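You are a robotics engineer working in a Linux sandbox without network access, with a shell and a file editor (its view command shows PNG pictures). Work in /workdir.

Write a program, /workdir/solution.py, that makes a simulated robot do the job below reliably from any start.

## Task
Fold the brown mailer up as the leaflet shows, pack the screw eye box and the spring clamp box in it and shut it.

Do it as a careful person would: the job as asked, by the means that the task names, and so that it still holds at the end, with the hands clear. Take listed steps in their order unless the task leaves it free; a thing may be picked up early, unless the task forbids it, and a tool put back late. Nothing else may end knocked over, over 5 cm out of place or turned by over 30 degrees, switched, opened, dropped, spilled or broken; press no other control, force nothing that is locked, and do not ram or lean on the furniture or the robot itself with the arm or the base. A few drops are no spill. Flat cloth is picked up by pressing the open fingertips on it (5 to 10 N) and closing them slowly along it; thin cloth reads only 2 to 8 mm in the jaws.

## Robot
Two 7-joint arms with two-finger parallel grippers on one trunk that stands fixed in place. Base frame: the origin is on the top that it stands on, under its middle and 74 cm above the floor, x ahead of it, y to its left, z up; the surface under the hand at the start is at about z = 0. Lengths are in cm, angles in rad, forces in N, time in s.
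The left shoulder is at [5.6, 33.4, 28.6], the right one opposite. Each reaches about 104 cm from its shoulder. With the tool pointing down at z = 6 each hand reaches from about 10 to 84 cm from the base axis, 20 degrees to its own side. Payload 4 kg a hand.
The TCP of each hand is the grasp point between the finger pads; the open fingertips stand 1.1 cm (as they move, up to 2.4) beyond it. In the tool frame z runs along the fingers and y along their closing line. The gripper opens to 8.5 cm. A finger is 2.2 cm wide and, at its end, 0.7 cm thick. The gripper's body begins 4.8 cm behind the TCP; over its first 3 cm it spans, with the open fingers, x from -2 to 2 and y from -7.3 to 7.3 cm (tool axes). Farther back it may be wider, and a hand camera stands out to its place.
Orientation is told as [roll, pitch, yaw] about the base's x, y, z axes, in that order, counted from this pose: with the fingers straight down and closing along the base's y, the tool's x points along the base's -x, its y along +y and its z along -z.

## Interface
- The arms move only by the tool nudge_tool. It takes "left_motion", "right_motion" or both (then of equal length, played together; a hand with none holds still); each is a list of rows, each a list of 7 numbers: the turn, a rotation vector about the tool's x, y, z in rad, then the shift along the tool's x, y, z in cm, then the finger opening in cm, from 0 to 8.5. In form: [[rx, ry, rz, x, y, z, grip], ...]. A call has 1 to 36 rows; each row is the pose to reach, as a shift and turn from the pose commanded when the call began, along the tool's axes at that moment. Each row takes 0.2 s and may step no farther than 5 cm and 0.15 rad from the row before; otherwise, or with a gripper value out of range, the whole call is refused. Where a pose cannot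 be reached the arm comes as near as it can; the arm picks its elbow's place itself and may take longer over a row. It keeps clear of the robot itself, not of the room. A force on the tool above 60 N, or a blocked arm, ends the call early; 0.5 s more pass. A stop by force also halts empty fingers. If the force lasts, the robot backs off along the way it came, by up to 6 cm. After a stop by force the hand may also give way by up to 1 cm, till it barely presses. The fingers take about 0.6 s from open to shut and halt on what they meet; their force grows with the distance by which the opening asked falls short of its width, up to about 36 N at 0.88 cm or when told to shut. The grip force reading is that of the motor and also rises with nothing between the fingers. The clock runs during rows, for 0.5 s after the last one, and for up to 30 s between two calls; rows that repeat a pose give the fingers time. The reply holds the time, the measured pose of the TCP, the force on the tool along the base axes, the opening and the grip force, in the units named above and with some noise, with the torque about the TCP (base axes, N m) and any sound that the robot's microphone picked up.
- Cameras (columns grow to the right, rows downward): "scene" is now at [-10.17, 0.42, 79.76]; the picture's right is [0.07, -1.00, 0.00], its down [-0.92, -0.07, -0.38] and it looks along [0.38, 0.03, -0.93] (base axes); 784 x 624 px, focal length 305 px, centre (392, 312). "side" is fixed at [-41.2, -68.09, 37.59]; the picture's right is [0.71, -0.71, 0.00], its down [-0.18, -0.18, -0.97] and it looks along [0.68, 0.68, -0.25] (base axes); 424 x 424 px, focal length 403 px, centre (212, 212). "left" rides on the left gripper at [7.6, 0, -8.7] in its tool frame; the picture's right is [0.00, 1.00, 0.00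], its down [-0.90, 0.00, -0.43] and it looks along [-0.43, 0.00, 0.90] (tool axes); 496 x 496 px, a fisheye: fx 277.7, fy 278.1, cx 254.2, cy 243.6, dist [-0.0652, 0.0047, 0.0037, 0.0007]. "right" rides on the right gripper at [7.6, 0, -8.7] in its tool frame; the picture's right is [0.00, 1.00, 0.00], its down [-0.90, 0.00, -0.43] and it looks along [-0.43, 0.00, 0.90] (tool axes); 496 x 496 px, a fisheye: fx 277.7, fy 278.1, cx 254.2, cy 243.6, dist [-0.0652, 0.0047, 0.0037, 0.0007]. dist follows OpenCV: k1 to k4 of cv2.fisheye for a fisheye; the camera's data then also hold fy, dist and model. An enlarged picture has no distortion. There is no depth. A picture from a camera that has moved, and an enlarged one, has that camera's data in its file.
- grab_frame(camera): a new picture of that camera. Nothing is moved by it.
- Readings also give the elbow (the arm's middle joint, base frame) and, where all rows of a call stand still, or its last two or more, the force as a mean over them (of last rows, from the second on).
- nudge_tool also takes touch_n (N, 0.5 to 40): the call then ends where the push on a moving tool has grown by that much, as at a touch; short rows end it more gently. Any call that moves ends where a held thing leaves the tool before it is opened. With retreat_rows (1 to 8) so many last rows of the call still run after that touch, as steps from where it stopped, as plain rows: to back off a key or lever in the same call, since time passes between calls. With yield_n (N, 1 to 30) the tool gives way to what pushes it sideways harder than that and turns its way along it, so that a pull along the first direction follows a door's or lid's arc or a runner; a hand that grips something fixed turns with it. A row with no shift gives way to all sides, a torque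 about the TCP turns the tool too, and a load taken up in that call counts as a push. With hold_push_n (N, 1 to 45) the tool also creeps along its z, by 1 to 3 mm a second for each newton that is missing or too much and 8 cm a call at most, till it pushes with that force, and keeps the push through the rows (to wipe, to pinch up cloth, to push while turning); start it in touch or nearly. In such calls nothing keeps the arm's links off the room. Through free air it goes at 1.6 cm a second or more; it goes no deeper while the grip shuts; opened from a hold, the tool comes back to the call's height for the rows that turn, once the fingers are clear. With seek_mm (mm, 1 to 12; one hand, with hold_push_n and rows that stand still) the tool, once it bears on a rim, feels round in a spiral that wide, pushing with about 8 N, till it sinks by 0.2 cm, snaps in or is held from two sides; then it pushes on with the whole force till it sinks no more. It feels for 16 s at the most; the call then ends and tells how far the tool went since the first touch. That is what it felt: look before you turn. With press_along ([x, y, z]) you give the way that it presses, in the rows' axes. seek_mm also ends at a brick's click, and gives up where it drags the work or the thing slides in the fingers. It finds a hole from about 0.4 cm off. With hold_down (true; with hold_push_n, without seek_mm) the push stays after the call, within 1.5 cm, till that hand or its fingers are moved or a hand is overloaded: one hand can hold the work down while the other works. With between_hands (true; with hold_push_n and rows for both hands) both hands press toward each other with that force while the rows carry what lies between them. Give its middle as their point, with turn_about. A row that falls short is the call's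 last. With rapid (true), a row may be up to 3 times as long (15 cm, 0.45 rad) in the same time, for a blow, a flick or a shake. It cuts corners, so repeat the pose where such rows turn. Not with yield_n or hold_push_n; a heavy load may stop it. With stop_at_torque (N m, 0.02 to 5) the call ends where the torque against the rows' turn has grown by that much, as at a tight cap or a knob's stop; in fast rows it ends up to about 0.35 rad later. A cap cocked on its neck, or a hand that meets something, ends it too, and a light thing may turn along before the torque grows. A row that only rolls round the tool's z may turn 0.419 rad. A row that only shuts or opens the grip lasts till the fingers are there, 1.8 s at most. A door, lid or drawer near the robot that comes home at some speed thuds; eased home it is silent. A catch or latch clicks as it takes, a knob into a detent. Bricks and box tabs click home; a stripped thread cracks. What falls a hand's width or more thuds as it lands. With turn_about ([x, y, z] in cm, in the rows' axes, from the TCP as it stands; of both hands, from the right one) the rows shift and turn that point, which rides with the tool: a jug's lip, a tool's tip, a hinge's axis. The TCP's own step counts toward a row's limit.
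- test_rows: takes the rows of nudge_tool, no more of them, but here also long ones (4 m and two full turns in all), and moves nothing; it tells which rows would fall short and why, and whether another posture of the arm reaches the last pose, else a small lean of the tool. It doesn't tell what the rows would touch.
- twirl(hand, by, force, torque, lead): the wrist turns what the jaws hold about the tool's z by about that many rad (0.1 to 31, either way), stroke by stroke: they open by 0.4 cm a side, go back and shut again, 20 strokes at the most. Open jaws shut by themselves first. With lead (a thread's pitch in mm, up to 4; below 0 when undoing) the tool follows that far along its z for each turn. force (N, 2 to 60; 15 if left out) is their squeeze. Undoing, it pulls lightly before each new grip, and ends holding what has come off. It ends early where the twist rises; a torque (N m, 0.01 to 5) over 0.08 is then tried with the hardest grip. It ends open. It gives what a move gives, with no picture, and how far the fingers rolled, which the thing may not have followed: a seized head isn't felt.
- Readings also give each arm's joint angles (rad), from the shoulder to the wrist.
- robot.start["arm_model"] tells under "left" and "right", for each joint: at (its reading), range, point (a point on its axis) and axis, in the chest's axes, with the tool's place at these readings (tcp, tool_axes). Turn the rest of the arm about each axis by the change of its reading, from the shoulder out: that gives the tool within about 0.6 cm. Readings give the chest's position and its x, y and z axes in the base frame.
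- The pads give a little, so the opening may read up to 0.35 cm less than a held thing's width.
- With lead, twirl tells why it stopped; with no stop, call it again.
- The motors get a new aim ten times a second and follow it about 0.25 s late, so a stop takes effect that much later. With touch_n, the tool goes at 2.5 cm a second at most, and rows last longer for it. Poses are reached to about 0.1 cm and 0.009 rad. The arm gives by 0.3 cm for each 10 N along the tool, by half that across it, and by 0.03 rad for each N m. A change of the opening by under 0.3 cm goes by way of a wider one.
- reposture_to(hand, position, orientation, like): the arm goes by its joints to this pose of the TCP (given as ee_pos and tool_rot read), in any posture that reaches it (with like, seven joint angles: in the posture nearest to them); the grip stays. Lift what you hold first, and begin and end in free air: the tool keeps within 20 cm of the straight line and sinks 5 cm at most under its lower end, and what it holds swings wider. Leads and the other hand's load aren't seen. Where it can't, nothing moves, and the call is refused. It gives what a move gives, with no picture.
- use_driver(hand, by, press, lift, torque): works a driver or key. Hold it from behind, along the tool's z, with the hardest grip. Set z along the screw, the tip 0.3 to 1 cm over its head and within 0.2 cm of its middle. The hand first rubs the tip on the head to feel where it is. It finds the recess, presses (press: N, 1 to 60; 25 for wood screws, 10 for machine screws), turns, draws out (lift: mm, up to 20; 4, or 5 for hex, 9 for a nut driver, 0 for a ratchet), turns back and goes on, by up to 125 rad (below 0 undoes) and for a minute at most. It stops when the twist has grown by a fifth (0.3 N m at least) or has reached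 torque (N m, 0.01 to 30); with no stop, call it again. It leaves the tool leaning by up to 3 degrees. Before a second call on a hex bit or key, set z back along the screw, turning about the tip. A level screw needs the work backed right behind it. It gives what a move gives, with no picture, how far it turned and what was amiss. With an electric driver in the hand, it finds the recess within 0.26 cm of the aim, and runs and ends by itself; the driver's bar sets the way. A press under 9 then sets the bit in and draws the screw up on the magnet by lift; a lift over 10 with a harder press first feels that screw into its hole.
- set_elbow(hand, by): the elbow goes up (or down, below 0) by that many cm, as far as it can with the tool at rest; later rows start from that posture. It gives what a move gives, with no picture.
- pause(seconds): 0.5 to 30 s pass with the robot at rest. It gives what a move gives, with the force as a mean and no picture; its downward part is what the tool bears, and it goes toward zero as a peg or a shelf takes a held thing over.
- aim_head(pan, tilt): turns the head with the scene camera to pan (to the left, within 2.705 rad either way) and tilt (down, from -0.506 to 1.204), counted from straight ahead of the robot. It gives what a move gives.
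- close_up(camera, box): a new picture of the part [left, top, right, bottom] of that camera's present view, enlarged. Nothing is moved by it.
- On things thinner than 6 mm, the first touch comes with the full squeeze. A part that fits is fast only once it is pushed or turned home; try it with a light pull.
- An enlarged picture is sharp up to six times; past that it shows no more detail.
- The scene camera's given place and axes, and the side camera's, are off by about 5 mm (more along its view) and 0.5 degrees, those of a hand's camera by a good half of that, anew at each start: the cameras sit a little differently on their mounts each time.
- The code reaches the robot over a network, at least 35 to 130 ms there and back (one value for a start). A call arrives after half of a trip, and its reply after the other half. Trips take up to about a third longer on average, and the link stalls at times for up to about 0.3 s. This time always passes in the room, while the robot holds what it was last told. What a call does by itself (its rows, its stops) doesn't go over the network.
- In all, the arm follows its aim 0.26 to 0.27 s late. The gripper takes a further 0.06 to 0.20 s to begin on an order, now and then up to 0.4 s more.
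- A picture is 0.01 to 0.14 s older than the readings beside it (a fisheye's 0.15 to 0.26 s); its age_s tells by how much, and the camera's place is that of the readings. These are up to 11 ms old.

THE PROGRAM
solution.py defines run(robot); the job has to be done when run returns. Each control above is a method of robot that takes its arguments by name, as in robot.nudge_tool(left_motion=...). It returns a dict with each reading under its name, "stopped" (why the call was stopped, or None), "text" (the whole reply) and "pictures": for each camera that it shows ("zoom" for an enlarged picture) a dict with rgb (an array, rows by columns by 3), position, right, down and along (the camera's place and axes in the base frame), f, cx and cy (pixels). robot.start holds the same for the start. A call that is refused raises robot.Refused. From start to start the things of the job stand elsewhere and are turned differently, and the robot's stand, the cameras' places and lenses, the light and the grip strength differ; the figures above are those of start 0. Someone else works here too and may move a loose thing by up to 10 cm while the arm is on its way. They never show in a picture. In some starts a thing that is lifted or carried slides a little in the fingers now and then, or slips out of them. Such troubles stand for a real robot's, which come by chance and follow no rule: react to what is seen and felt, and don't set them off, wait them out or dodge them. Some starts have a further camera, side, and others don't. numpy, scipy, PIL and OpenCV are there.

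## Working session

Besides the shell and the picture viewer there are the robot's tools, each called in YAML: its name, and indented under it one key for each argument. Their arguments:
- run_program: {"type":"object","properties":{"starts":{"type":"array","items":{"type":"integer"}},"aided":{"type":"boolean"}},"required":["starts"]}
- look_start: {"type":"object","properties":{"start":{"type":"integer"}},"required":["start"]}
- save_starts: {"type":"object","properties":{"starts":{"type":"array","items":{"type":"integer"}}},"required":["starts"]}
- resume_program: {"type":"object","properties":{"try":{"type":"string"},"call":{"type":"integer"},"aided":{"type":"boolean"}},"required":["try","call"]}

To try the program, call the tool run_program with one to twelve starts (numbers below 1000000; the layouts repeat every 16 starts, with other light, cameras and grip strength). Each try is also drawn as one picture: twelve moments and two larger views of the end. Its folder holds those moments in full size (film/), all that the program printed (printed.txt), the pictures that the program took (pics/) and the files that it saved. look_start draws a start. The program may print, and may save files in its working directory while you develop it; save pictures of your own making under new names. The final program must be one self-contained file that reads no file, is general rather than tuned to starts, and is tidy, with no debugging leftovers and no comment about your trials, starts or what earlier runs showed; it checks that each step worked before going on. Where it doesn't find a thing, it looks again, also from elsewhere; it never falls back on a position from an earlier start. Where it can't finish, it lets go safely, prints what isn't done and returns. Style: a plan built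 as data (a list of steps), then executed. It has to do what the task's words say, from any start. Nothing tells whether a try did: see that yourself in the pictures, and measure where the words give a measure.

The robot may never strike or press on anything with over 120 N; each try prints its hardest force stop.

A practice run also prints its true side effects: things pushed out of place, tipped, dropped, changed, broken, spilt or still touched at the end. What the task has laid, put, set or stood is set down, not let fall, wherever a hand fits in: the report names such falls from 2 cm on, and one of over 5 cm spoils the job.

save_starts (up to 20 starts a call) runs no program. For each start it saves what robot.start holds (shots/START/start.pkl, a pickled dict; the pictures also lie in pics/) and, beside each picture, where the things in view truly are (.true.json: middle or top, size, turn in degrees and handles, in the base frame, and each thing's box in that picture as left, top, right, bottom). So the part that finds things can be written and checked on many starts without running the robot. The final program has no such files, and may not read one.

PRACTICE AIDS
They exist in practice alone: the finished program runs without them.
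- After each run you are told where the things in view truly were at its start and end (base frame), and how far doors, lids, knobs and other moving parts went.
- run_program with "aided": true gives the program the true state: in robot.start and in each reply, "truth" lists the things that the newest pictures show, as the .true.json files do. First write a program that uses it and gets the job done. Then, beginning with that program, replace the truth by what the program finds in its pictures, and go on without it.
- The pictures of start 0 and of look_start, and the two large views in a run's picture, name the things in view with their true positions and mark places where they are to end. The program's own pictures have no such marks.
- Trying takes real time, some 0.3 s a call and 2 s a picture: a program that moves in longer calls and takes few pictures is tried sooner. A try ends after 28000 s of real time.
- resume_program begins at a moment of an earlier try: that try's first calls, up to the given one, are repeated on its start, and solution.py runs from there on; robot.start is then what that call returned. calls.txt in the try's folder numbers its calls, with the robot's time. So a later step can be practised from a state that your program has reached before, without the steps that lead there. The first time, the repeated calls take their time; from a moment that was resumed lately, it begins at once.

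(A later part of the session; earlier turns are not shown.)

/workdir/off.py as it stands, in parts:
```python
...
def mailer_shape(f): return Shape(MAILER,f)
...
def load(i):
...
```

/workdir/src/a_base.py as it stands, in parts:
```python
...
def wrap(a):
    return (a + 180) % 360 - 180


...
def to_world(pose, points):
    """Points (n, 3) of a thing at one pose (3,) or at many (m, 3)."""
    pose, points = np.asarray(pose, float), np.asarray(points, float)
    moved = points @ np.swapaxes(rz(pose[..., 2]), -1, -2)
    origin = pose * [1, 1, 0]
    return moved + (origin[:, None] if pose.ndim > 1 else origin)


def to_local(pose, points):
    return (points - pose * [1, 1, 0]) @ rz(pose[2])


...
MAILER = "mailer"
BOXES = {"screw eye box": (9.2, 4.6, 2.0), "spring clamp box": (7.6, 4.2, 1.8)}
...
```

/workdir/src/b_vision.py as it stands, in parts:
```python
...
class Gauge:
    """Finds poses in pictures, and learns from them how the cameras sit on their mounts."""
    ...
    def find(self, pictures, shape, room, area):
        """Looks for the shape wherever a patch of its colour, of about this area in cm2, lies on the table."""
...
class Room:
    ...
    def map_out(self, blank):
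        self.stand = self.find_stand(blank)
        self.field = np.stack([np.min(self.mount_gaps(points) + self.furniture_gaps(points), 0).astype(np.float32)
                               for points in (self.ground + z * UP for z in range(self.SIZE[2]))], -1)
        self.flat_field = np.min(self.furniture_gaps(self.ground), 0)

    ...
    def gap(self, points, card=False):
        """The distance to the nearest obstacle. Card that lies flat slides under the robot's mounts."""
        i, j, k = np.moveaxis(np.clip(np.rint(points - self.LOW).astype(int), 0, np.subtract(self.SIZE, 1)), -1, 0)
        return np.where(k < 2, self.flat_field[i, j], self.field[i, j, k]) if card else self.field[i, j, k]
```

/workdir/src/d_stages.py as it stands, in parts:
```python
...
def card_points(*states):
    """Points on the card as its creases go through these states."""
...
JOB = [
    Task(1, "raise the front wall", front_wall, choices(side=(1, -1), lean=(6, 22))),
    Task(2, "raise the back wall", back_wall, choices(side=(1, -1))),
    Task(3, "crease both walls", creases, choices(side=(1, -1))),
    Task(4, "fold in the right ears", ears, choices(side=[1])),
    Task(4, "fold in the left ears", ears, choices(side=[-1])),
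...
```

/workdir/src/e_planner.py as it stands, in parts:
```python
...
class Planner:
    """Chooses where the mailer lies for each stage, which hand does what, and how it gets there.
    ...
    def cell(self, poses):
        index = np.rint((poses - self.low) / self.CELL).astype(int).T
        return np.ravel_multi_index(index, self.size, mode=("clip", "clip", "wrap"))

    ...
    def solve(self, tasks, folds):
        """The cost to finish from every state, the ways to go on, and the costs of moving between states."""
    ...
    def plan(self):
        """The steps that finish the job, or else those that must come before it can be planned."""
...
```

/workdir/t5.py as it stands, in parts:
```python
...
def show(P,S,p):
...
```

```bash
cd /workdir && cat src/b_vision.py; cat off.py t5.py
```

```text
# ---------------------------------------------------------------- seeing

CAMERAS = ("scene", "left", "right")


class Picture:
    def __init__(self, camera, data):
        self.camera, self.data = camera, data
        self.position = np.array(data["position"], float)
        self.axes = np.array([data["right"], data["down"], data["along"]], float)
        rgb = cv2.GaussianBlur(np.asarray(data["rgb"], np.float32), (0, 0), 1.0) + 6
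        self.light = rgb.mean(2)
        self.tint = np.log(rgb[..., [0, 2]] / rgb[..., [1]])
        green = (self.tint.sum(2) < -0.2) & (self.tint[..., 0] < -0.05) & (self.light > 50)
        table_tint, table_light = (-0.2, -0.11), 70
        if green.sum() > 500:
            table_tint, table_light = np.median(self.tint[green], 0), np.median(self.light[green])
        red, blue = np.moveaxis(self.tint - table_tint, 2, 0)
        lit = self.light > 0.42 * table_light
        self.masks = {
            "table": (abs(red + blue) < 0.12) & (abs(red - blue) < 0.27) & (red < 0.16) & lit,
            MAILER: (red - blue > 0.3) & (red > 0.2) & (red < 0.7) & (red + blue < 0.36) & (self.light > 30),
            "screw eye box": (blue > 0.38) & (blue - red > 0.42) & (self.light > 25),
            "spring clamp box": (red > 0.62) & (red + blue > 0.62) & (self.light > 25),
        }

    def project(self, points, error=np.zeros(6)):
        """Pixels of points, for a camera that sits off by this shift and turn along its own axes."""
        data = self.data
        seen = ((points - self.position) @ self.axes.T - error[:3]) @ turn(error[3:])
        flat = seen[..., :2] / np.maximum(seen[..., 2:], 1e-3)
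        if data.get("model") == "fisheye":
            angle = np.arctan(norm(flat))
            flat = unit(flat) * (angle * np.polyval([*data["dist"][::-1], 1], angle ** 2))[..., None]
        return np.clip(flat * [data["f"], data.get("fy", data["f"])] + [data["cx"], data["cy"]], -9000, 9000)

    def on_plane(self, pixel, z):
        data = self.data
        flat = (pixel - vec(data["cx"], data["cy"])) / data["f"]
        if data.get("model") == "fisheye":
            angles = np.linspace(0, 1.5, 100)
            radii = angles * np.polyval([*data["dist"][::-1], 1], angles ** 2)
            flat = unit(flat) * np.tan(np.interp(norm(flat), radii, angles))
        ray = vec(*flat, 1) @ self.axes
        return self.position + ray * (z - self.position[2]) / min(ray[2], -1e-3)

    def gain(self, name):
        """A gain where the thing's colour shows and a loss where the table does."""
        return self.masks[name] - 2.0 * self.masks["table"]

    def silhouette(self, outlines, pose, error, zoom=1):
        drawn = np.zeros(np.multiply(self.light.shape, zoom), np.uint8)
        for outline in outlines:
            cv2.fillPoly(drawn, [np.rint(self.project(to_world(pose, outline), error) * zoom).astype(np.int32)], 1)
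        return drawn

    def scale(self, points):
        return self.data["f"] / norm(points - self.position)


def sample(image, pixels, order=0):
    return ndimage.map_coordinates(image.astype(np.float32), [pixels[..., 1], pixels[..., 0]], order=order)


def pose_grid(xs, ys, yaws):
    return np.stack(np.meshgrid(xs, ys, yaws, indexing="ij"), -1).reshape(-1, 3).astype(float)


def in_batches(function, items, size=1000):
    return np.concatenate([function(items[i:i + size]) for i in range(0, max(len(items), 1), size)])


class Gauge:
    """Finds poses in pictures, and learns from them how the cameras sit on their mounts."""

    def __init__(self):
        self.errors = np.zeros((3, 6))
        self.spread = np.diag(np.square([0.5, 0.5, 1, 0.5, 0.5, 0.5] + [0.3, 0.3, 0.5, 0.3, 0.3, 0.3] * 2))

    def error(self, picture):
        return self.errors[CAMERAS.index(picture.camera)]

    def search(self, pictures, shape, around, reach, swing):
        """The pose near this one at which the shape covers most of its colour and least of the table."""
        def score(some):
            world = to_world(some, points)
            return sum(sample(gain, p.project(world, self.error(p))).sum(1) for p, gain in zip(pictures, gains))

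        gains = [p.gain(shape.name) for p in pictures]
        step, turn_step = reach / 7, max(swing / 24, 5)
        for _ in range(3):
            points = (shape.edge + (0.2 + step / 2) * shape.inward)[::max(1, len(shape.edge) // 130)]
            shifts = np.arange(-reach, reach + 1e-6, step)
            poses = around + pose_grid(shifts, shifts, np.arange(-swing, swing + 1e-6, turn_step))
            around = poses[in_batches(score, poses).argmax()]
            reach, swing, step, turn_step = 2 * step, 2 * turn_step, step / 2.5, turn_step / 2.5
        return around

    def edges(self, picture, error, shape, pose, reach):
        """Outline points that meet the table in the picture: index, outward normal and pixel found."""
        def project(points):
            return picture.project(to_world(pose, points), error)

        pixels = project(shape.edge)
        normal = unit(project(shape.edge + 0.1 * shape.tangent) - pixels)[:, ::-1] * [1, -1]
        normal *= np.sign(dot(normal, pixels - project(shape.edge + 0.1 * shape.inward)))[:, None]
        scale = picture.scale(to_world(pose, shape.edge))[:, None]
        drawn = picture.silhouette(shape.outlines, pose, error, zoom=3)
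        keep = (pixels > 4).all(1) & (pixels < np.subtract(picture.light.shape[::-1], 5)).all(1)
        for gap in (0.6, 0.3 * scale, 0.6 * scale, scale):
            keep &= sample(drawn, (pixels + normal * gap) * 3) == 0
        pixels, normal, scale = pixels[keep], normal[keep], scale[keep]
        blur = np.maximum(2.5, 0.25 * scale)
        count = int(4 * reach * np.median(scale / blur)) + 5 if keep.any() else 5
        rays = pixels[:, None] + (np.arange(-count, count + 1) * blur / 4)[..., None] * normal[:, None]
        tint = np.stack([sample(picture.tint[..., i], rays, 1) for i in (0, 1)], -1)
        ground = picture.masks["table"] | (picture.masks[MAILER] & (shape.name in BOXES))
        meets = sample(picture.masks[shape.name], rays)[:, :-8] * sample(ground, rays)[:, 8:]
        change = meets * norm(tint[:, 2:-6] - tint[:, 6:-2])
        weight = change ** 2 * (abs(np.arange(change.shape[1]) - change.argmax(1)[:, None]) <= 3)
        found = weight.sum(1) > 0
        seen = (weight[..., None] * rays[:, 4:-4]).sum(1)[found] / weight.sum(1)[found, None]
        return np.flatnonzero(keep)[found], (normal / scale)[found], seen

    def fit(self, pictures, shape, guess):
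        """Fits the outline. Gives the pose and the bent shape, or None where the pictures do not bear them out."""
        creases = CREASES if shape.name == MAILER and shape.folds else []
        angles = [shape.folds.get(crease, 0) for crease in creases]
        prior = np.r_[self.errors.ravel(), guess, angles]
        trust = np.diag(np.r_[np.zeros(18), 1, 1, 0.1, np.where(np.isin(angles, (0, 90)), 0.3, 0.015)])
        trust[:18, :18] = np.linalg.inv(self.spread + np.eye(18) * 0.2 ** 2 * (shape.name in BOXES))
        slots = [slice(6 * CAMERAS.index(p.camera), 6 * CAMERAS.index(p.camera) + 6) for p in pictures]
        state = prior.copy()
        for reach in (2.2, 1.6, 1.0, 0.6, 0.5)[not creases:]:
            found = [self.edges(p, state[slot], shape, state[18:21], reach) for p, slot in zip(pictures, slots)]
            nudged = [shape.bent({crease: angle + 1}).edge for crease, angle in zip(creases, angles)]
            swings = np.reshape(nudged, (-1, *shape.edge.shape)) - shape.edge

            def misses(x):
                points = to_world(x[18:21], shape.edge + np.tensordot(x[21:] - angles, swings, 1))
                return np.concatenate([dot(p.project(points[index], x[slot]) - seen, normal)
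                                       for p, slot, (index, normal, seen) in zip(pictures, slots, found)])

            slopes = (np.array([misses(state + 0.01 * e) for e in np.eye(len(state))]) - misses(state)).T / 0.01
            for _ in range(4):
                miss = misses(state)
                weighted = slopes.T * 25 / (1 + (miss / (0.25 * reach)) ** 2) ** 2
                total = trust + weighted @ slopes
                state = state - np.linalg.solve(total, trust @ (state - prior) + weighted @ miss)
            angles = state[21:]
            shape = shape.bent(dict(zip(creases, angles)))
        pose, bare = state[18:21], 0
        for picture, slot in zip(pictures, slots):
            inset = max(0.5, 3 / picture.scale(pose * [1, 1, 0]))
            inside = picture.project(to_world(pose, shape.edge + inset * shape.inward), state[slot])
            core = cv2.erode(picture.silhouette(shape.outlines, pose, state[slot]), np.ones((5, 5)))
            bare = max(bare, sample(core * picture.masks["table"], inside).mean())
        pixel_sizes = np.concatenate([norm(normal) for _, normal, _ in found])
        hits = (abs(miss) < np.maximum(0.15, 0.8 * pixel_sizes)).sum()
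        if hits < max(18, (0.5 + 3.5 * bare) * len(miss)):
            return None
        if shape.name == MAILER:
            self.errors = state[:18].reshape(3, 6)
            self.spread = np.linalg.inv(total)[:18, :18] + np.eye(18) * 0.01 ** 2
        return pose, shape

    def swing(self, pictures, shape, pose, creases):
        """Turns these creases, one by one, to where the shape covers clearly more card and less table."""
        def area(bent):
            return sum(gain[p.silhouette(bent.outlines[::2], pose, self.error(p)) > 0].sum()
                       for p, gain in zip(pictures, gains))

        gains = [p.gain(MAILER) / p.scale(pose * [1, 1, 0]) ** 2 for p in pictures]
        for crease in creases:
            options = [(shape.bent({crease: shape.folds.get(crease, 0) + by}), by) for by in range(-96, 97, 12)]
            shape = max(options, key=lambda option: area(option[0]) - 0.1 * abs(option[1]) - 4 * bool(option[1]))[0]
        return shape

    def find(self, pictures, shape, room, area):
        """Looks for the shape wherever a patch of its colour, of about this area in cm2, lies on the table."""
        patches = []
        for picture in pictures:
            mask = cv2.morphologyEx(picture.masks[shape.name].astype(np.uint8), cv2.MORPH_CLOSE, np.ones((5, 5)))
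            _, _, stats, middles = cv2.connectedComponentsWithStats(mask)
            for size, middle in zip(stats[1:, cv2.CC_STAT_AREA], middles[1:]):
                place = picture.on_plane(middle, 0.5)
                share = size / picture.scale(place) ** 2 / area
                if 0.1 < share < 4 and room.inset(place) > -2:
                    patches.append((size, *place[:2]))
        for _, x, y in sorted(patches, reverse=True)[:4]:
            guess = self.search(pictures, shape, vec(x, y, 0), 0.55 * area ** 0.5, 180)
            found = self.fit(pictures, shape, guess)
            if found:
                return found
        return None


def to_segment(points, a, b):
    t = np.clip((points - a) @ (b - a) / dot(b - a, b - a), 0, 1)
    return norm(points - a - t[..., None] * (b - a))


# The robot's own fixed parts, as capsules: two arm bases and the camera pole with its foot.
MOUNTS = [(vec(6, y, z0), vec(6, y, z1), r) for y in (33, -33) for z0, z1, r in ((0, 20, 5.2), (26, 29, 8))] + [
    (vec(0, 0, 0), vec(0, 0, 5), 5.6), (vec(-8, 0, 9), vec(4.5, 0, 9), 3.8), (vec(0, 0, 10), vec(-17, 0, 78), 2),
    (vec(-14, -5, 80), vec(-14, 5, 80), 9)]


class Room:
    """The table, the walls by it and the leaflet stand, from the scene camera's picture."""
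    LOW, SIZE = vec(-40, -100, 0), (150, 200, 85)
    TABLE_HEIGHT = 74
    STAND_WIDTH, STAND_DEPTH, STAND_HEIGHT, STAND_SLOPE = 42, 20, 27, 64
    ELBOW_PLAY = 0.12  # The elbows stray, so a wall's margin grows with the height.

    def __init__(self, picture, robot_balls):
        self.eye = picture.position
        self.ground = ground = np.moveaxis(np.indices((*self.SIZE[:2], 1))[..., 0], 0, -1) + self.LOW
        pixels, rays = picture.project(ground), ground - picture.position
        light = sample(picture.light, pixels)
        self.green = ndimage.binary_opening(sample(picture.masks["table"], pixels) > 0, np.ones((3, 3)))
        self.seen = light > 0
        for middle, radius in robot_balls + [(p, r) for a, b, r in MOUNTS[:-1] for p in np.linspace(a, b, 14)]:
            sight = middle - picture.position
            self.seen &= norm(np.cross(unit(rays), sight)) > radius + 0.02 * norm(sight)
        labels, count = ndimage.label(ndimage.binary_dilation(self.green, iterations=8))
        self.green &= labels == 1 + np.argmax(ndimage.sum(self.green, labels, range(1, count + 1)))
        middle, size, angle = cv2.minAreaRect(ground[self.green, :2].astype(np.float32))
        normals = rz(angle + 90 * np.arange(4))[..., 0]
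        self.sides = [(normal, normal @ vec(*middle, 0) + size[i % 2] / 2) for i, normal in enumerate(normals)]
        self.walls = self.find_walls(light > 0.75 * np.median(light[self.green & self.seen]))
        self.stand = self.field = self.flat_field = None
        self.snags = []

    def find_walls(self, bright):
        """The table's sides beyond which something bright shows instead of the floor."""
        def strip(normal, offset):
            beyond = self.ground @ normal - offset
            return self.seen & (abs(beyond - 5) < 3) & (beyond > -self.inset(self.ground) - 0.01)

        floor = self.ground + (self.ground - self.eye) * self.TABLE_HEIGHT / self.eye[2]
        walls, floor_in_view = [], np.ones_like(bright)
        for normal, offset in sorted(self.sides, key=lambda side: -bright[strip(*side)].sum()):
            telling = strip(normal, offset) & floor_in_view
            if bright[telling].sum() > max(30, telling.sum() / 2):
                walls.append((normal, offset))
                floor_in_view &= floor @ normal < offset - 10
        return walls

    def inset(self, points):
        """How far points lie inside the table's edge."""
        return np.min([offset - points @ normal for normal, offset in self.sides], 0)

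    def wall_gap(self, point):
        return min((offset - point @ normal for normal, offset in self.walls), default=99)

    def find_stand(self, blank):
        """The leaflet is the large thing on the table that faces the blank. Gives the pose of its foot, or None."""
        other = (self.seen & ~self.green & (self.inset(self.ground) > 1)).astype(np.uint8)
        for outline in blank:
            cv2.fillPoly(other, [np.round(outline - self.LOW)[:, 1::-1].astype(np.int32)], 0)
        other &= ndimage.binary_dilation(ndimage.binary_opening(other, np.ones((8, 8))), iterations=3)
        if other.sum() < 150:
            return None
        sheet = rectangle(-self.STAND_WIDTH / 2, self.STAND_WIDTH / 2, 0, self.STAND_HEIGHT / sin(self.STAND_SLOPE))
        edge, _, within = face("table", level(sheet, 0) @ rx(-self.STAND_SLOPE))[2][:, ::3]
        contrast = ndimage.gaussian_filter(other - 1.0 * self.green, 0.7)

        def score(poses, depths):
            rays = to_world(poses, np.vstack([edge + depth * (within - edge) for depth in depths])) - self.eye
            return sample(contrast, (self.eye - rays * self.eye[2] / rays[..., 2:] - self.LOW)[..., 1::-1], 1)

        pose = self.ground[other > 0].mean(0)
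        for reach, swing, depths in ((30, 180, vec(2, 6)), (6, 15, vec(1, 3)), (1.5, 4, vec(0.6))):
            shifts = np.linspace(-reach, reach, 21)
            poses = pose + pose_grid(shifts, shifts, np.linspace(-swing, swing, 37))
            poses = poses[dot(rz(poses[:, 2])[..., 1], poses - blank[0].mean(0)) > 0]
            pose = poses[in_batches(lambda some: np.minimum(3 * score(some, depths), 1).sum(1)
                                    - score(some, -depths).sum(1), poses).argmax()]
        return pose

    def map_out(self, blank):
        self.stand = self.find_stand(blank)
        self.field = np.stack([np.min(self.mount_gaps(points) + self.furniture_gaps(points), 0).astype(np.float32)
                               for points in (self.ground + z * UP for z in range(self.SIZE[2]))], -1)
        self.flat_field = np.min(self.furniture_gaps(self.ground), 0)

    @staticmethod
    def mount_gaps(points):
        return [to_segment(points, a, b) - radius for a, b, radius in MOUNTS]

    def furniture_gaps(self, points):
        gaps = [np.full(points.shape[:-1], 50)]
        gaps += [offset - 1 - points @ (normal + self.ELBOW_PLAY * UP) for normal, offset in self.walls]
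        if self.stand is not None:
            u, v, z = np.moveaxis(to_local(self.stand, points), -1, 0)
            side = abs(u) - self.STAND_WIDTH / 2
            profile = np.max([z * cos(self.STAND_SLOPE) - v * sin(self.STAND_SLOPE), -v,
                              z - self.STAND_HEIGHT, v - self.STAND_DEPTH], 0)
            gaps.append(np.where((side > 0) & (profile > 0), np.hypot(side, profile), np.maximum(side, profile)) - 0.5)
        return gaps

    def gap(self, points, card=False):
        """The distance to the nearest obstacle. Card that lies flat slides under the robot's mounts."""
        i, j, k = np.moveaxis(np.clip(np.rint(points - self.LOW).astype(int), 0, np.subtract(self.SIZE, 1)), -1, 0)
        return np.where(k < 2, self.flat_field[i, j], self.field[i, j, k]) if card else self.field[i, j, k]

import pickle,json,glob,time,sys
for f in sorted(glob.glob('src/*.py')): exec(compile(open(f).read().replace("        if hits < max(18","        self.quality = hits, len(miss), bare\n        if hits < max(18"),f,'exec'))
np.set_printoptions(precision=2,suppress=True,linewidth=200)
def mailer_shape(f): return Shape(MAILER,f)
def box_shape(n): return Shape(n,{})
def load(i):
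    t=pickle.load(open(f'shots/{i}/start.pkl','rb')); th={}
    for f in glob.glob(f'shots/{i}/pics/*.true.json')+glob.glob(f'shots/{i%16+16}/pics/*.true.json')+glob.glob(f'shots/{i%16}/pics/*.true.json'):
        for x in json.load(open(f))['things']:
            if 'yaw' in x and 'centre' in x: th[x['name']]=vec(*x['centre'][:2],x['yaw'])
    pics=[Picture(c,t['pictures'][c]) for c in CAMERAS]; balls=[]
    for h in HANDS:
        R=Rotation.from_euler('xyz',t[h+'_tool_rot']).as_matrix()@np.diag([-1.,1,-1])
        balls+=zip(*Posture(h,Stance(vec(*t[h+'_ee_pos'])+R[:,2]*1.1,R,8.5),vec(*t[h+'_elbow'])).balls())
    return t,th,pics,Room(pics[0],balls)
def dif(a,b,m=360): return None if a is None else np.r_[(a-b)[:2],(a[2]-b[2]+m/2)%m-m/2].round(1)
exec(open('off.py').read())
def detail(P,steps,pose):
    m={}
    for moved,st in key_stances([s for s in steps if 'frame' not in s.options]):
        ps={h:Posture(h,placed(s,pose)) for h,s in st.items()}
        for h in moved:
            p=ps[h]; b,r=p.balls(); sp=norm(p.wrist-SHOULDER[h]); k=h[0].upper()
            d={k+'near':sp-24.6,k+'far':71.5-sp,k+'j7':(168-abs(p.last_joint))/7,k+'room':(P.room.gap(b)-r).min()-.5}
            if p.slack<min(list(d.values())[:3])-1e-6: d[k+'oth']=p.slack
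            for a,v in d.items(): m[a]=min(m.get(a,9),v)
        if len(ps)==2: a,b=ps.values(); m['arms']=min(m.get('arms',9),ball_gap(a.limbs,a.limb_radii,b.limbs,b.limb_radii)+1)
    return ','.join(f'{k}{v:.1f}' for k,v in m.items() if v<1.2)
def show(P,S,p):
    o=[];cur=[]
    for s in S:
        a,paths,op=s; cur.append(s)
        if a=='carry': o.append('>'*(len(op['corners'])-1)+'(%d,%d,%d)'%(*op['corners'][-1][:2],wrap(op['corners'][-1][2]))); p=op['corners'][-1]; cur=[]
        if a=='drag': o.append('DRAG(%d,%d,%d)'%tuple(op['goal'])); p=op['goal']
        if a=='take': h=list(paths)[0]; o.append(h[0].upper()+(op['frame'][:3] if 'frame' in op else '+-'[int(paths[h][0].tip[0]<0)]))
        if a=='leave' and op: o.append('PUT(%d,%d)'%tuple(op['at'][:2]))
        if a=='leave' and paths=={} and not any('frame' in x.options for x in cur): cur=[]
        if a=='finish': o.append(op['task'].stage.__name__[:4]+'['+detail(P,cur,p)+']'); cur=[]
    return ' '.join(o).replace('[]','')
if __name__=='__main__':
  for i in map(int,sys.argv[1:]):
    t,th,pics,room=load(i); sh=mailer_shape({}); p=th['brown mailer']; room.map_out([to_world(p,o) for o in sh.outlines])
    t0=time.time(); P=Planner(room,{MAILER:p,**{n:th[n] for n in BOXES}},JOB)
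    try: S=P.plan({})
    except Trouble as e:
        print(i,e,[ (k[0],np.round(v[0].min())) for k,v in P.solved.items()]); continue
    print(i,'%.0fs'%(time.time()-t0),round(P.solve(JOB,{})[0][0,P.cell(p)]),show(P,S,p),flush=True)
```

save_starts:
  starts: [500015,500012,500004]

```text
shots/500015: start.pkl, pics/000_scene.true.json, pics/000_right.true.json, pics/000_left.true.json, pics/000_side.true.json
shots/500012: start.pkl, pics/000_scene.true.json, pics/000_right.true.json, pics/000_left.true.json, pics/000_side.true.json
shots/500004: start.pkl, pics/000_scene.true.json, pics/000_right.true.json, pics/000_left.true.json, pics/000_side.true.json
```

```bash
cd /workdir && nproc && cat > y1.py <<'E'
exec(open('off.py').read())
exec(open('t5.py').read().split("exec(open('off.py').read())")[1].split("if __name__")[0])
for i in map(int,sys.argv[1:]):
    t,th,pics,room=load(i); sh=mailer_shape({}); g=Gauge(); p=g.find(pics,sh,room,900); p=p[0] if p else th['brown mailer']; room.map_out([to_world(p,o) for o in sh.outlines])
    print(i,'pose',p,th['brown mailer'],'stand',room.stand,th.get('leaflet'),'walls',[(n[:2].round(2),round(o,1)) for n,o in room.walls],'sides',[(n[:2].round(2),round(o,1)) for n,o in room.sides])
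    t0=time.time(); P=Planner(room,{MAILER:p,**{n:th[n] for n in BOXES}},JOB,{})
    try: S=P.plan()
    except Trouble as e:
        print(i,e,[ (k[0],len(k),np.round(v[0].min()),int((v[0]<np.inf).sum())) for k,v in P.solved.items()]); continue
    print(i,'%.0fs'%(time.time()-t0),np.round(P.solve(JOB,{})[0][0,P.cell(p)]),show(P,S,p),flush=True)
E
python3 y1.py 500015 15 31; ls shots | tr '\n' ' '
```

```text
2
500015 pose [19.68  4.26 45.49] [19.5  4.  46. ] stand [ 34.8   -2.99 -94.39] [ 45.3  -4.7 -95. ] walls [(array([ 1., -0.]), np.float64(63.0))] sides [(array([0., 1.]), np.float64(45.0)), (array([-1.,  0.]), np.float64(6.0)), (array([-0., -1.]), np.float64(95.0)), (array([ 1., -0.]), np.float64(63.0))]
500015 the arms cannot work on the mailer where it lies [('tuck in the flap and shut the lid', 1, np.float64(1.0), 6739), ('tuck in the wings', 2, np.float64(69.0), 65624), ('fold the flap', 3, np.float64(111.0), 65546), ('pack the spring clamp box', 4, np.float64(151.0), 65546), ('pack the screw eye box', 5, np.float64(162.0), 64510), ('roll in the left wall', 6, np.float64(254.0), 54430), ('roll in the right wall', 6, np.float64(232.0), 54336), ('roll in the right wall', 7, np.float64(335.0), 44507), ('fold in the left ears', 8, np.float64(458.0), 43617), ('fold in the right ears', 8, np.float64(372.0), 43544), ('fold in the right ears', 9, np.float64(553.0), 42670), ('crease both walls', 10, np.float64(667.0), 19710), ('raise the back wall', 11, np.float64(739.0), 36944), ('raise the front wall', 12, np.float64(773.0), 14750)]
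15 pose [19.79  3.87 45.72] [19.5  4.  46. ] stand [ 36.04  -3.59 -93.72] [ 45.3  -4.7 -95. ] walls [(array([ 1., -0.]), np.float64(65.0))] sides [(array([0., 1.]), np.float64(46.0)), (array([-1.,  0.]), np.float64(5.0)), (array([-0., -1.]), np.float64(99.0)), (array([ 1., -0.]), np.float64(65.0))]
15 19s 823.0 Rscr Lspr DRAG(17,3,55) L+ fron >>(31,31,35) R- back crea[Lroom0.3] R- >>(27,27,35) ears >(21,21,25) L+ >>>>>(25,-36,85) ears side >(19,-8,85) R- >(25,-8,85) side >(19,-8,85) Rscr pack Lspr pack L- >>>>>(17,-14,-44) flap >>>>>(19,0,85) wing[Rj70.3] shut[Rroom0.7]
31 pose [19.84  4.33 45.75] [19.5  4.  46. ] stand [ 34.95  -3.15 -94.83] [ 45.3  -4.7 -95. ] walls [(array([ 1., -0.]), np.float64(63.0))] sides [(array([0., 1.]), np.float64(45.0)), (array([-1.,  0.]), np.float64(5.0)), (array([-0., -1.]), np.float64(96.0)), (array([ 1., -0.]), np.float64(63.0))]
31 20s 982.0 Rscr Lspr DRAG(15,4,45) DRAG(15,12,45) L+ fron >>(29,32,35) R- back crea[Lroom-0.1,Rroom1.0] R- >>(27,28,35) ears >(19,18,35) L+ >>(23,-37,85) ears side >>(19,18,35) R- >>(21,20,45) side >>(19,14,35) Rscr pack Lspr pack R- >>(17,18,45) flap[Loth1.2] >(19,18,35) R+ >>(19,-1,85) wing[Lroom1.0,Rj70.5,Rroom0.6] shut[Lroom0.5]
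0 1 10 102 104 105 107 109 11 118 12 120 121 125 13 134 136 137 14 141 15 153 16 169 17 18 185 19 2 20 201 21 22 23 24 25 26 27 28 29 3 30 31 4 5 500004 500012 500015 6 7 8 81 87 89 9 
```

```bash
cd /workdir && cat > y2.py <<'E'
exec(open('off.py').read())
for i in map(int,sys.argv[1:]):
    t,th,pics,room=load(i); sh=mailer_shape({}); g=Gauge(); p=g.find(pics,sh,room,900); p=p[0] if p else th['brown mailer']; room.map_out([to_world(p,o) for o in sh.outlines])
    w=to_world(p,card_points({})); gap=room.gap(w,card=True); lf=th.get('leaflet')
    print(i,'min gap',gap.min().round(2),w[gap.argmin()],'stand',room.stand,'true middle in stand frame',None if room.stand is None or lf is None else np.r_[to_local(room.stand,lf*[1,1,0])[:2],wrap(lf[2]-room.stand[2])], 'scene err',g.errors[0])
E
python3 y2.py 500015 15 31 500012 12 28 500004 4 20; cat src/f_motion.py
```

```text
500015 min gap -2.06 [37.55 15.59  0.3 ] stand [ 34.8   -2.99 -94.39] true middle in stand frame [ 0.91 10.6  -0.61] scene err [ 0.31 -0.43  0.68 -0.01  0.33  0.03]
15 min gap -1.18 [37.61 15.26  0.3 ] stand [ 36.04  -3.59 -93.72] true middle in stand frame [ 0.51  9.32 -1.28] scene err [ 0.28 -0.07  1.86 -0.17  0.23  0.09]
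31 min gap -1.78 [37.66 15.74  0.3 ] stand [ 34.95  -3.15 -94.83] true middle in stand frame [ 0.67 10.44 -0.17] scene err [ 0.1  -0.31  0.1   0.03  0.17 -0.32]
500012 min gap 4.7 [32.55 -9.23  0.3 ] stand [ 39.56   3.13 -96.28] true middle in stand frame [0.74 9.98 0.28] scene err [0.15 0.06 0.75 0.12 0.37 0.17]
12 min gap 4.57 [32.76 -9.17  0.3 ] stand [ 39.51   3.21 -96.56] true middle in stand frame [ 0.77 10.05  0.56] scene err [ 0.19  0.07  0.21  0.27  0.36 -0.11]
28 min gap 5.42 [32.54 -9.27  0.3 ] stand [ 39.91   2.57 -94.78] true middle in stand frame [ 0.47  9.56 -1.22] scene err [0.1  0.27 1.38 0.12 0.07 0.8 ]
500004 min gap -0.51 [36.55 12.36  0.3 ] stand [ 35.28  -0.3  -97.89] true middle in stand frame [-0.26  9.88 -2.11] scene err [-0.03 -0.11  1.45 -0.06 -0.08 -0.35]
4 min gap -0.6 [36.53  9.54  0.3 ] stand [ 35.55  -0.   -97.61] true middle in stand frame [ 0.12  9.65 -2.39] scene err [-0.06 -0.17  1.2  -0.19  0.03 -0.03]
20 min gap -0.93 [36.53 12.26  0.3 ] stand [ 34.64   0.71 -99.39] true middle in stand frame [ 0.37 10.66 -0.61] scene err [ 0.13 -0.23  0.23  0.1   0.16 -0.16]

# ---------------------------------------------------------------- moving

def tcp(s):
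    return s.tip - s.axes[:, 2] * finger_reach(s.grip)


def turn_between(a, b):
    return Rotation.from_matrix(a.axes.T @ b.axes).as_rotvec(degrees=True)


def is_near(a, b):
    return norm(a.tip - b.tip) <= 1.5 and norm(turn_between(a, b)) <= 6


def nudge_row(start, s):
    shift = (tcp(s) - tcp(start)) @ start.axes
    return np.r_[np.radians(turn_between(start, s)), shift, np.clip(s.grip, 0, 8.5)].tolist()


def blend(a, b, t):
    return Stance(a.tip + (b.tip - a.tip) * t, a.axes @ turn(turn_between(a, b) * t), a.grip + (b.grip - a.grip) * t)


def to_polar(hand, s, twist_near):
    """A stance as the wrist's bearing and distance from the shoulder, the tip's height, the twist and the lean."""
    along = s.axes[:, 2]
    lean = unit(np.cross(along, UP)) * np.degrees(np.arccos(np.clip(-along[2], -1, 1)))
    wrist = (s.tip - along * WRIST_TO_TCP - SHOULDER[hand])[:2]
    twist = heading((turn(-lean) @ s.axes)[:, 0]) - heading(wrist)
    return vec(heading(wrist), norm(wrist), s.tip[2], twist_near + wrap(twist - twist_near), *lean[:2])


def from_polar(hand, polar, grip):
    bearing, distance, height, twist, lean_x, lean_y = polar.T
    axes = turn(np.stack([lean_x, lean_y, 0 * height], -1)) @ rz(bearing + twist) @ tool(0)
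    tip = SHOULDER[hand] + (distance * rz(bearing)[..., 0].T).T + axes[..., 2] * WRIST_TO_TCP
    tip[..., 2] = height
    return Stance(tip, axes, grip)


class Arms:
    """Moves the hands through stances given in the robot's frame."""

    def __init__(self, robot):
        self.robot, self.reply, self.heard, self.room = robot, robot.start, "", None
        self.aim = {hand: self.measured(hand, np.clip(self.width(hand), 0, 8.5)) for hand in HANDS}

    def width(self, hand):
        return self.reply[hand + "_grip_width"]

    def force(self, hand):
        return vec(*self.reply[hand + "_ft_force"])

    def measured(self, hand, grip):
        axes = Rotation.from_euler("xyz", self.reply[hand + "_tool_rot"]).as_matrix() @ tool(180)
        return stance(self.reply[hand + "_ee_pos"] + axes[:, 2] * finger_reach(grip), axes, grip)

    def balls(self, hand):
        return Posture(hand, self.aim[hand], vec(*self.reply[hand + "_elbow"])).balls()

    def polar(self, hand):
        last_joint = np.degrees(self.reply[hand + "_joint angles"][6])
        return to_polar(hand, self.aim[hand], last_joint if hand == "right" else -last_joint)

    def settle(self, hand):
        """In free air, takes most of what the hand is off by as a steady error that later moves make up for."""
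        now = self.measured(hand, self.aim[hand].grip)
        self.aim[hand] = shifted(now, np.clip(0.4 * (self.aim[hand].tip - now.tip), -0.12, 0.12))

    def wait(self, seconds):
        self.reply = self.robot.pause(seconds=seconds)

    def play(self, paths, pace=4.0, swing=8.0):
        """Goes through the stances, both hands in step, by at most so many cm and degrees a row."""
        def subdivided(goals):
            for last, goal in zip([self.aim, *goals], goals):
                count = int(max(max(norm(tcp(s) - tcp(last[hand])) / pace, norm(turn_between(last[hand], s)) / swing,
                                    abs(s.grip - last[hand].grip) / 2.6) for hand, s in goal.items())) + 1
                for k in range(1, count + 1):
                    yield {hand: blend(last[hand], s, k / count) for hand, s in goal.items()}

        rows = [{hand: path[min(i, len(path) - 1)] for hand, path in paths.items()}
                for i in range(max(map(len, paths.values())))]
        while rows:
            rows = list(subdivided(rows))
            count, twist = self.safe_stretch(rows[:36])
            rows = rows[self.send(rows[:count], rapid=pace > 5 or swing > 8.5):]
            for hand in paths if twist > 8 else ():
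                self.raise_elbow(hand)

    def safe_stretch(self, rows):
        """A hand's twist draws its elbow aside. Gives how many rows may pass till that is seen to, and their twist."""
        twists = {hand: np.maximum.accumulate([abs(turn_between(self.aim[hand], row[hand])[2]) for row in rows])
                  for hand in rows[0]}
        count = min(np.searchsorted(twists[hand], np.clip(1.5 * self.elbow_room(hand), 12, 45)) for hand in twists)
        count = max(count, 1)
        return count, max(twist[count - 1] for twist in twists.values())

    def send(self, rows, **options):
        """Gives the number of rows that were played."""
        motions = {hand + "_motion": [nudge_row(self.aim[hand], row[hand]) for row in rows] for hand in rows[0]}
        self.reply = self.robot.nudge_tool(**motions, **options)
        text = self.reply["text"]
        self.heard += "".join(re.findall("heard: .*", text))
        self.aim.update(rows[-1])
        if not self.reply["stopped"] and "out of reach" not in text:
            return len(rows)
        stop = re.search(r"stopped in row (\d+)", text)
        played = min(int(stop[1]), len(rows)) if stop else len(rows)
        row, meant = rows[played - 1], {**self.aim, **rows[played - 1]}
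        self.aim.update({hand: self.measured(hand, s.grip) for hand, s in (meant if stop else row).items()})
        if "touch_n" in options:
            return played
        if "left the tool" in text:
            self.play({hand: [s] for hand, s in meant.items()}, pace=1)
        elif self.reply["stopped"] or not all(is_near(self.aim[hand], s) for hand, s in row.items()):
            raise Trouble(f"an arm stopped short ({self.reply['stopped'] or 'out of reach'})",
                          {hand: s for hand, s in row.items() if hand + " hand" in text})
        return played

    def lower(self, hand, s, start, end, force):
        """Sinks from one height above this stance to another. Tells whether a touch has ended that early."""
        self.play({hand: [shifted(s, start * UP)]}, pace=1.5)
        self.send([{hand: shifted(s, z * UP)} for z in np.linspace(start, end, 13)[1:]], touch_n=force)
        return bool(self.reply["stopped"])

    def put_down(self, hand, s):
        """Lowers a load to this stance, or till it touches, and opens the fingers."""
        holding = opened(s, self.aim[hand].grip)
        self.lower(hand, holding, 2.4, -0.2, 6)
        self.play({hand: [opened(self.measured(hand, holding.grip), s.grip)] * 4})

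    def press(self, goals, push, yielding=True):
        """Leans on from these stances till each hand pushes with this force; unless yielding, only straight down."""
        give, tolerance = 1 / vec(13, 13, 30), vec(1.8, 1.8, 1.2) + vec(0.02, 0.02, 0.08) * norm(push)
        leans = dict.fromkeys(goals, 0.65 * push * give)
        for _ in range(9):
            self.play({hand: [shifted(s, leans[hand])] * 3 for hand, s in goals.items()}, pace=0.7)
            lack = {hand: (push + self.force(hand)) * [yielding, yielding, 1] for hand in goals}
            if all((abs(lack[hand]) < tolerance).all() for hand in goals):
                return
            for hand in goals:
                in_the_air = norm(self.force(hand)) < 1.5
                leans[hand] = leans[hand] + np.clip(lack[hand] * give + 0.12 * in_the_air * unit(push), -0.6, 0.6)
        if any(dot(self.force(hand), push) > -0.6 * dot(push, push) for hand in goals):
            raise Trouble("a hand found nothing to press on")

    def route(self, hand, goal, card, loaded):
        """The best of many ways through free air: its least margin beyond that of its ends, and its corners."""
        start, end = self.polar(hand), to_polar(hand, goal, Posture(hand, goal).last_joint)
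        routes = []
        for height, distance in itertools.product((8, 15, 25, 33), (None, 27, 44)):
            corners = np.array([start, start, (start + end) / 2, end, end])
            corners[1:4, 2] = np.maximum(corners[1:4, 2], height)
            corners[2, 1] = distance or corners[2, 1]
            routes.append(corners)
        routes, random = np.array(routes), np.random.default_rng(0)
        for spread in (1, 1, 1, 0.6, 0.6, 0.3, 0.3):
            samples = np.linspace(routes[:, :-1], routes[:, 1:], 10, axis=2)
            posture = Posture(hand, from_polar(hand, samples.reshape(-1, 6), max(goal.grip, self.aim[hand].grip)))
            middles, radii = posture.balls()
            in_room = posture.room_slack(self.room)
            margins = [in_room, ball_gap(middles, radii, *self.balls(OTHER[hand])) + 1.5,
                       (card.query(middles, distance_upper_bound=14)[0] - radii).min(-1)]
            for half in (1, -4) if loaded else ():
                box = posture.stance.tip + half * unit(posture.stance.axes[..., 0] * [1, 1, 0])
                margins += [card.query(box)[0] - 3, self.room.gap(box) - 4, self.room.inset(box) / 2 + 1]
            slack = np.min(margins, 0).reshape(len(routes), -1)
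            strides = norm(np.diff(middles.reshape(*slack.shape, -1, 3), axis=1)).max(-1)
            best = ((1 + 8 * np.exp(1.5 - slack[:, 1:] / 1.2)) * strides).sum(1).argmin()
            corners = routes[best]
            if slack[best].min() > min(4, *slack[best, [0, -1]]) - 0.3:
                break
            routes = np.array([corners] * 60)
            changes = random.normal(0, spread * vec(12, 5, 6, 25), (59, 3, 4))
            routes[1:, 1:4, :4] += changes * (random.random((59, 3, 1)) < 0.6)
            routes[:, 1:4, 2] = np.maximum(routes[:, 1:4, 2], 8)
            routes[:, 1:4, 3] = np.clip(routes[:, 1:4, 3], *sorted((start[3], end[3])))
            routes[:, (1, 3), 3] = start[3], end[3]
        return slack[best].min() - min(slack[best, 0], in_room[-1], 0), corners

    def follow(self, hand, corners, grip, pace):
        """The wrist's twist would draw the elbow aside, so legs that twist go by the joints."""
        self.raise_elbow(hand)
        path = []
        if abs(corners[1] + corners[3] - 2 * corners[2]).max() < 1:
            corners = corners[[0, 1, 3, 4]]
        for i, (a, b) in enumerate(zip(corners, corners[1:])):
            opening = grip if i else self.aim[hand].grip
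            if abs(b[3] - a[3]) > 25 or (i == len(corners) - 3 and self.elbow_drift(hand) > 6):
                self.play({hand: path + [from_polar(hand, a, opening)]}, pace, 17)
                for polar in np.linspace(a, b, int(max(abs(b - a) / [70, 18, 18, 400, 14, 14])) + 2)[1:]:
                    self.repose(hand, from_polar(hand, polar, opening))
                path = []
            else:
                size = max(norm(from_polar(hand, b, 0).tip - from_polar(hand, a, 0).tip) / pace, abs(b - a).max() / 17)
                path += [from_polar(hand, polar, opening) for polar in np.linspace(a, b, int(1.1 * size + 1.99))[1:]]
        self.play({hand: path + [from_polar(hand, corners[-1], grip)]}, pace, 17)
        self.settle(hand)

    def elbow_drift(self, hand):
        return norm(self.reply[hand + "_elbow"] - Posture(hand, self.aim[hand]).elbow)

    def elbow_room(self, hand):
        return self.room.wall_gap(vec(*self.reply[hand + "_elbow"])) - 7

    def repose(self, hand, s):
        """Goes by the joints to the posture that has the elbow up."""
        posture, sign = Posture(hand, s), 1 if hand == "right" else -1
        bearing = heading(posture.wrist - SHOULDER[hand])
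        links = np.diff([SHOULDER[hand], posture.elbow, posture.wrist], axis=0) @ rz(bearing)
        upper, fore = np.degrees(np.unwrap(np.arctan2(links[:, 0], links[:, 2])))
        joints = np.radians([sign * bearing, upper, 0, fore - upper,
                             sign * posture.roll, posture.bend, sign * posture.last_joint])
        orientation = Rotation.from_matrix(s.axes @ tool(180)).as_euler("xyz")
        self.reply = self.robot.reposture_to(hand=hand, position=tcp(s).tolist(), orientation=orientation.tolist(),
                                             like=joints.tolist())
        self.aim[hand] = self.measured(hand, s.grip) if self.reply["stopped"] else s
        if self.reply["stopped"]:
            raise Trouble(f"an arm stopped short ({self.reply['stopped']})", {hand: s})

    def raise_elbow(self, hand):
        if self.elbow_drift(hand) > np.clip(self.elbow_room(hand) / 2, 4, 7):
            self.reply = self.robot.set_elbow(hand=hand, by=20)
            self.aim[hand] = self.measured(hand, self.aim[hand].grip)
```

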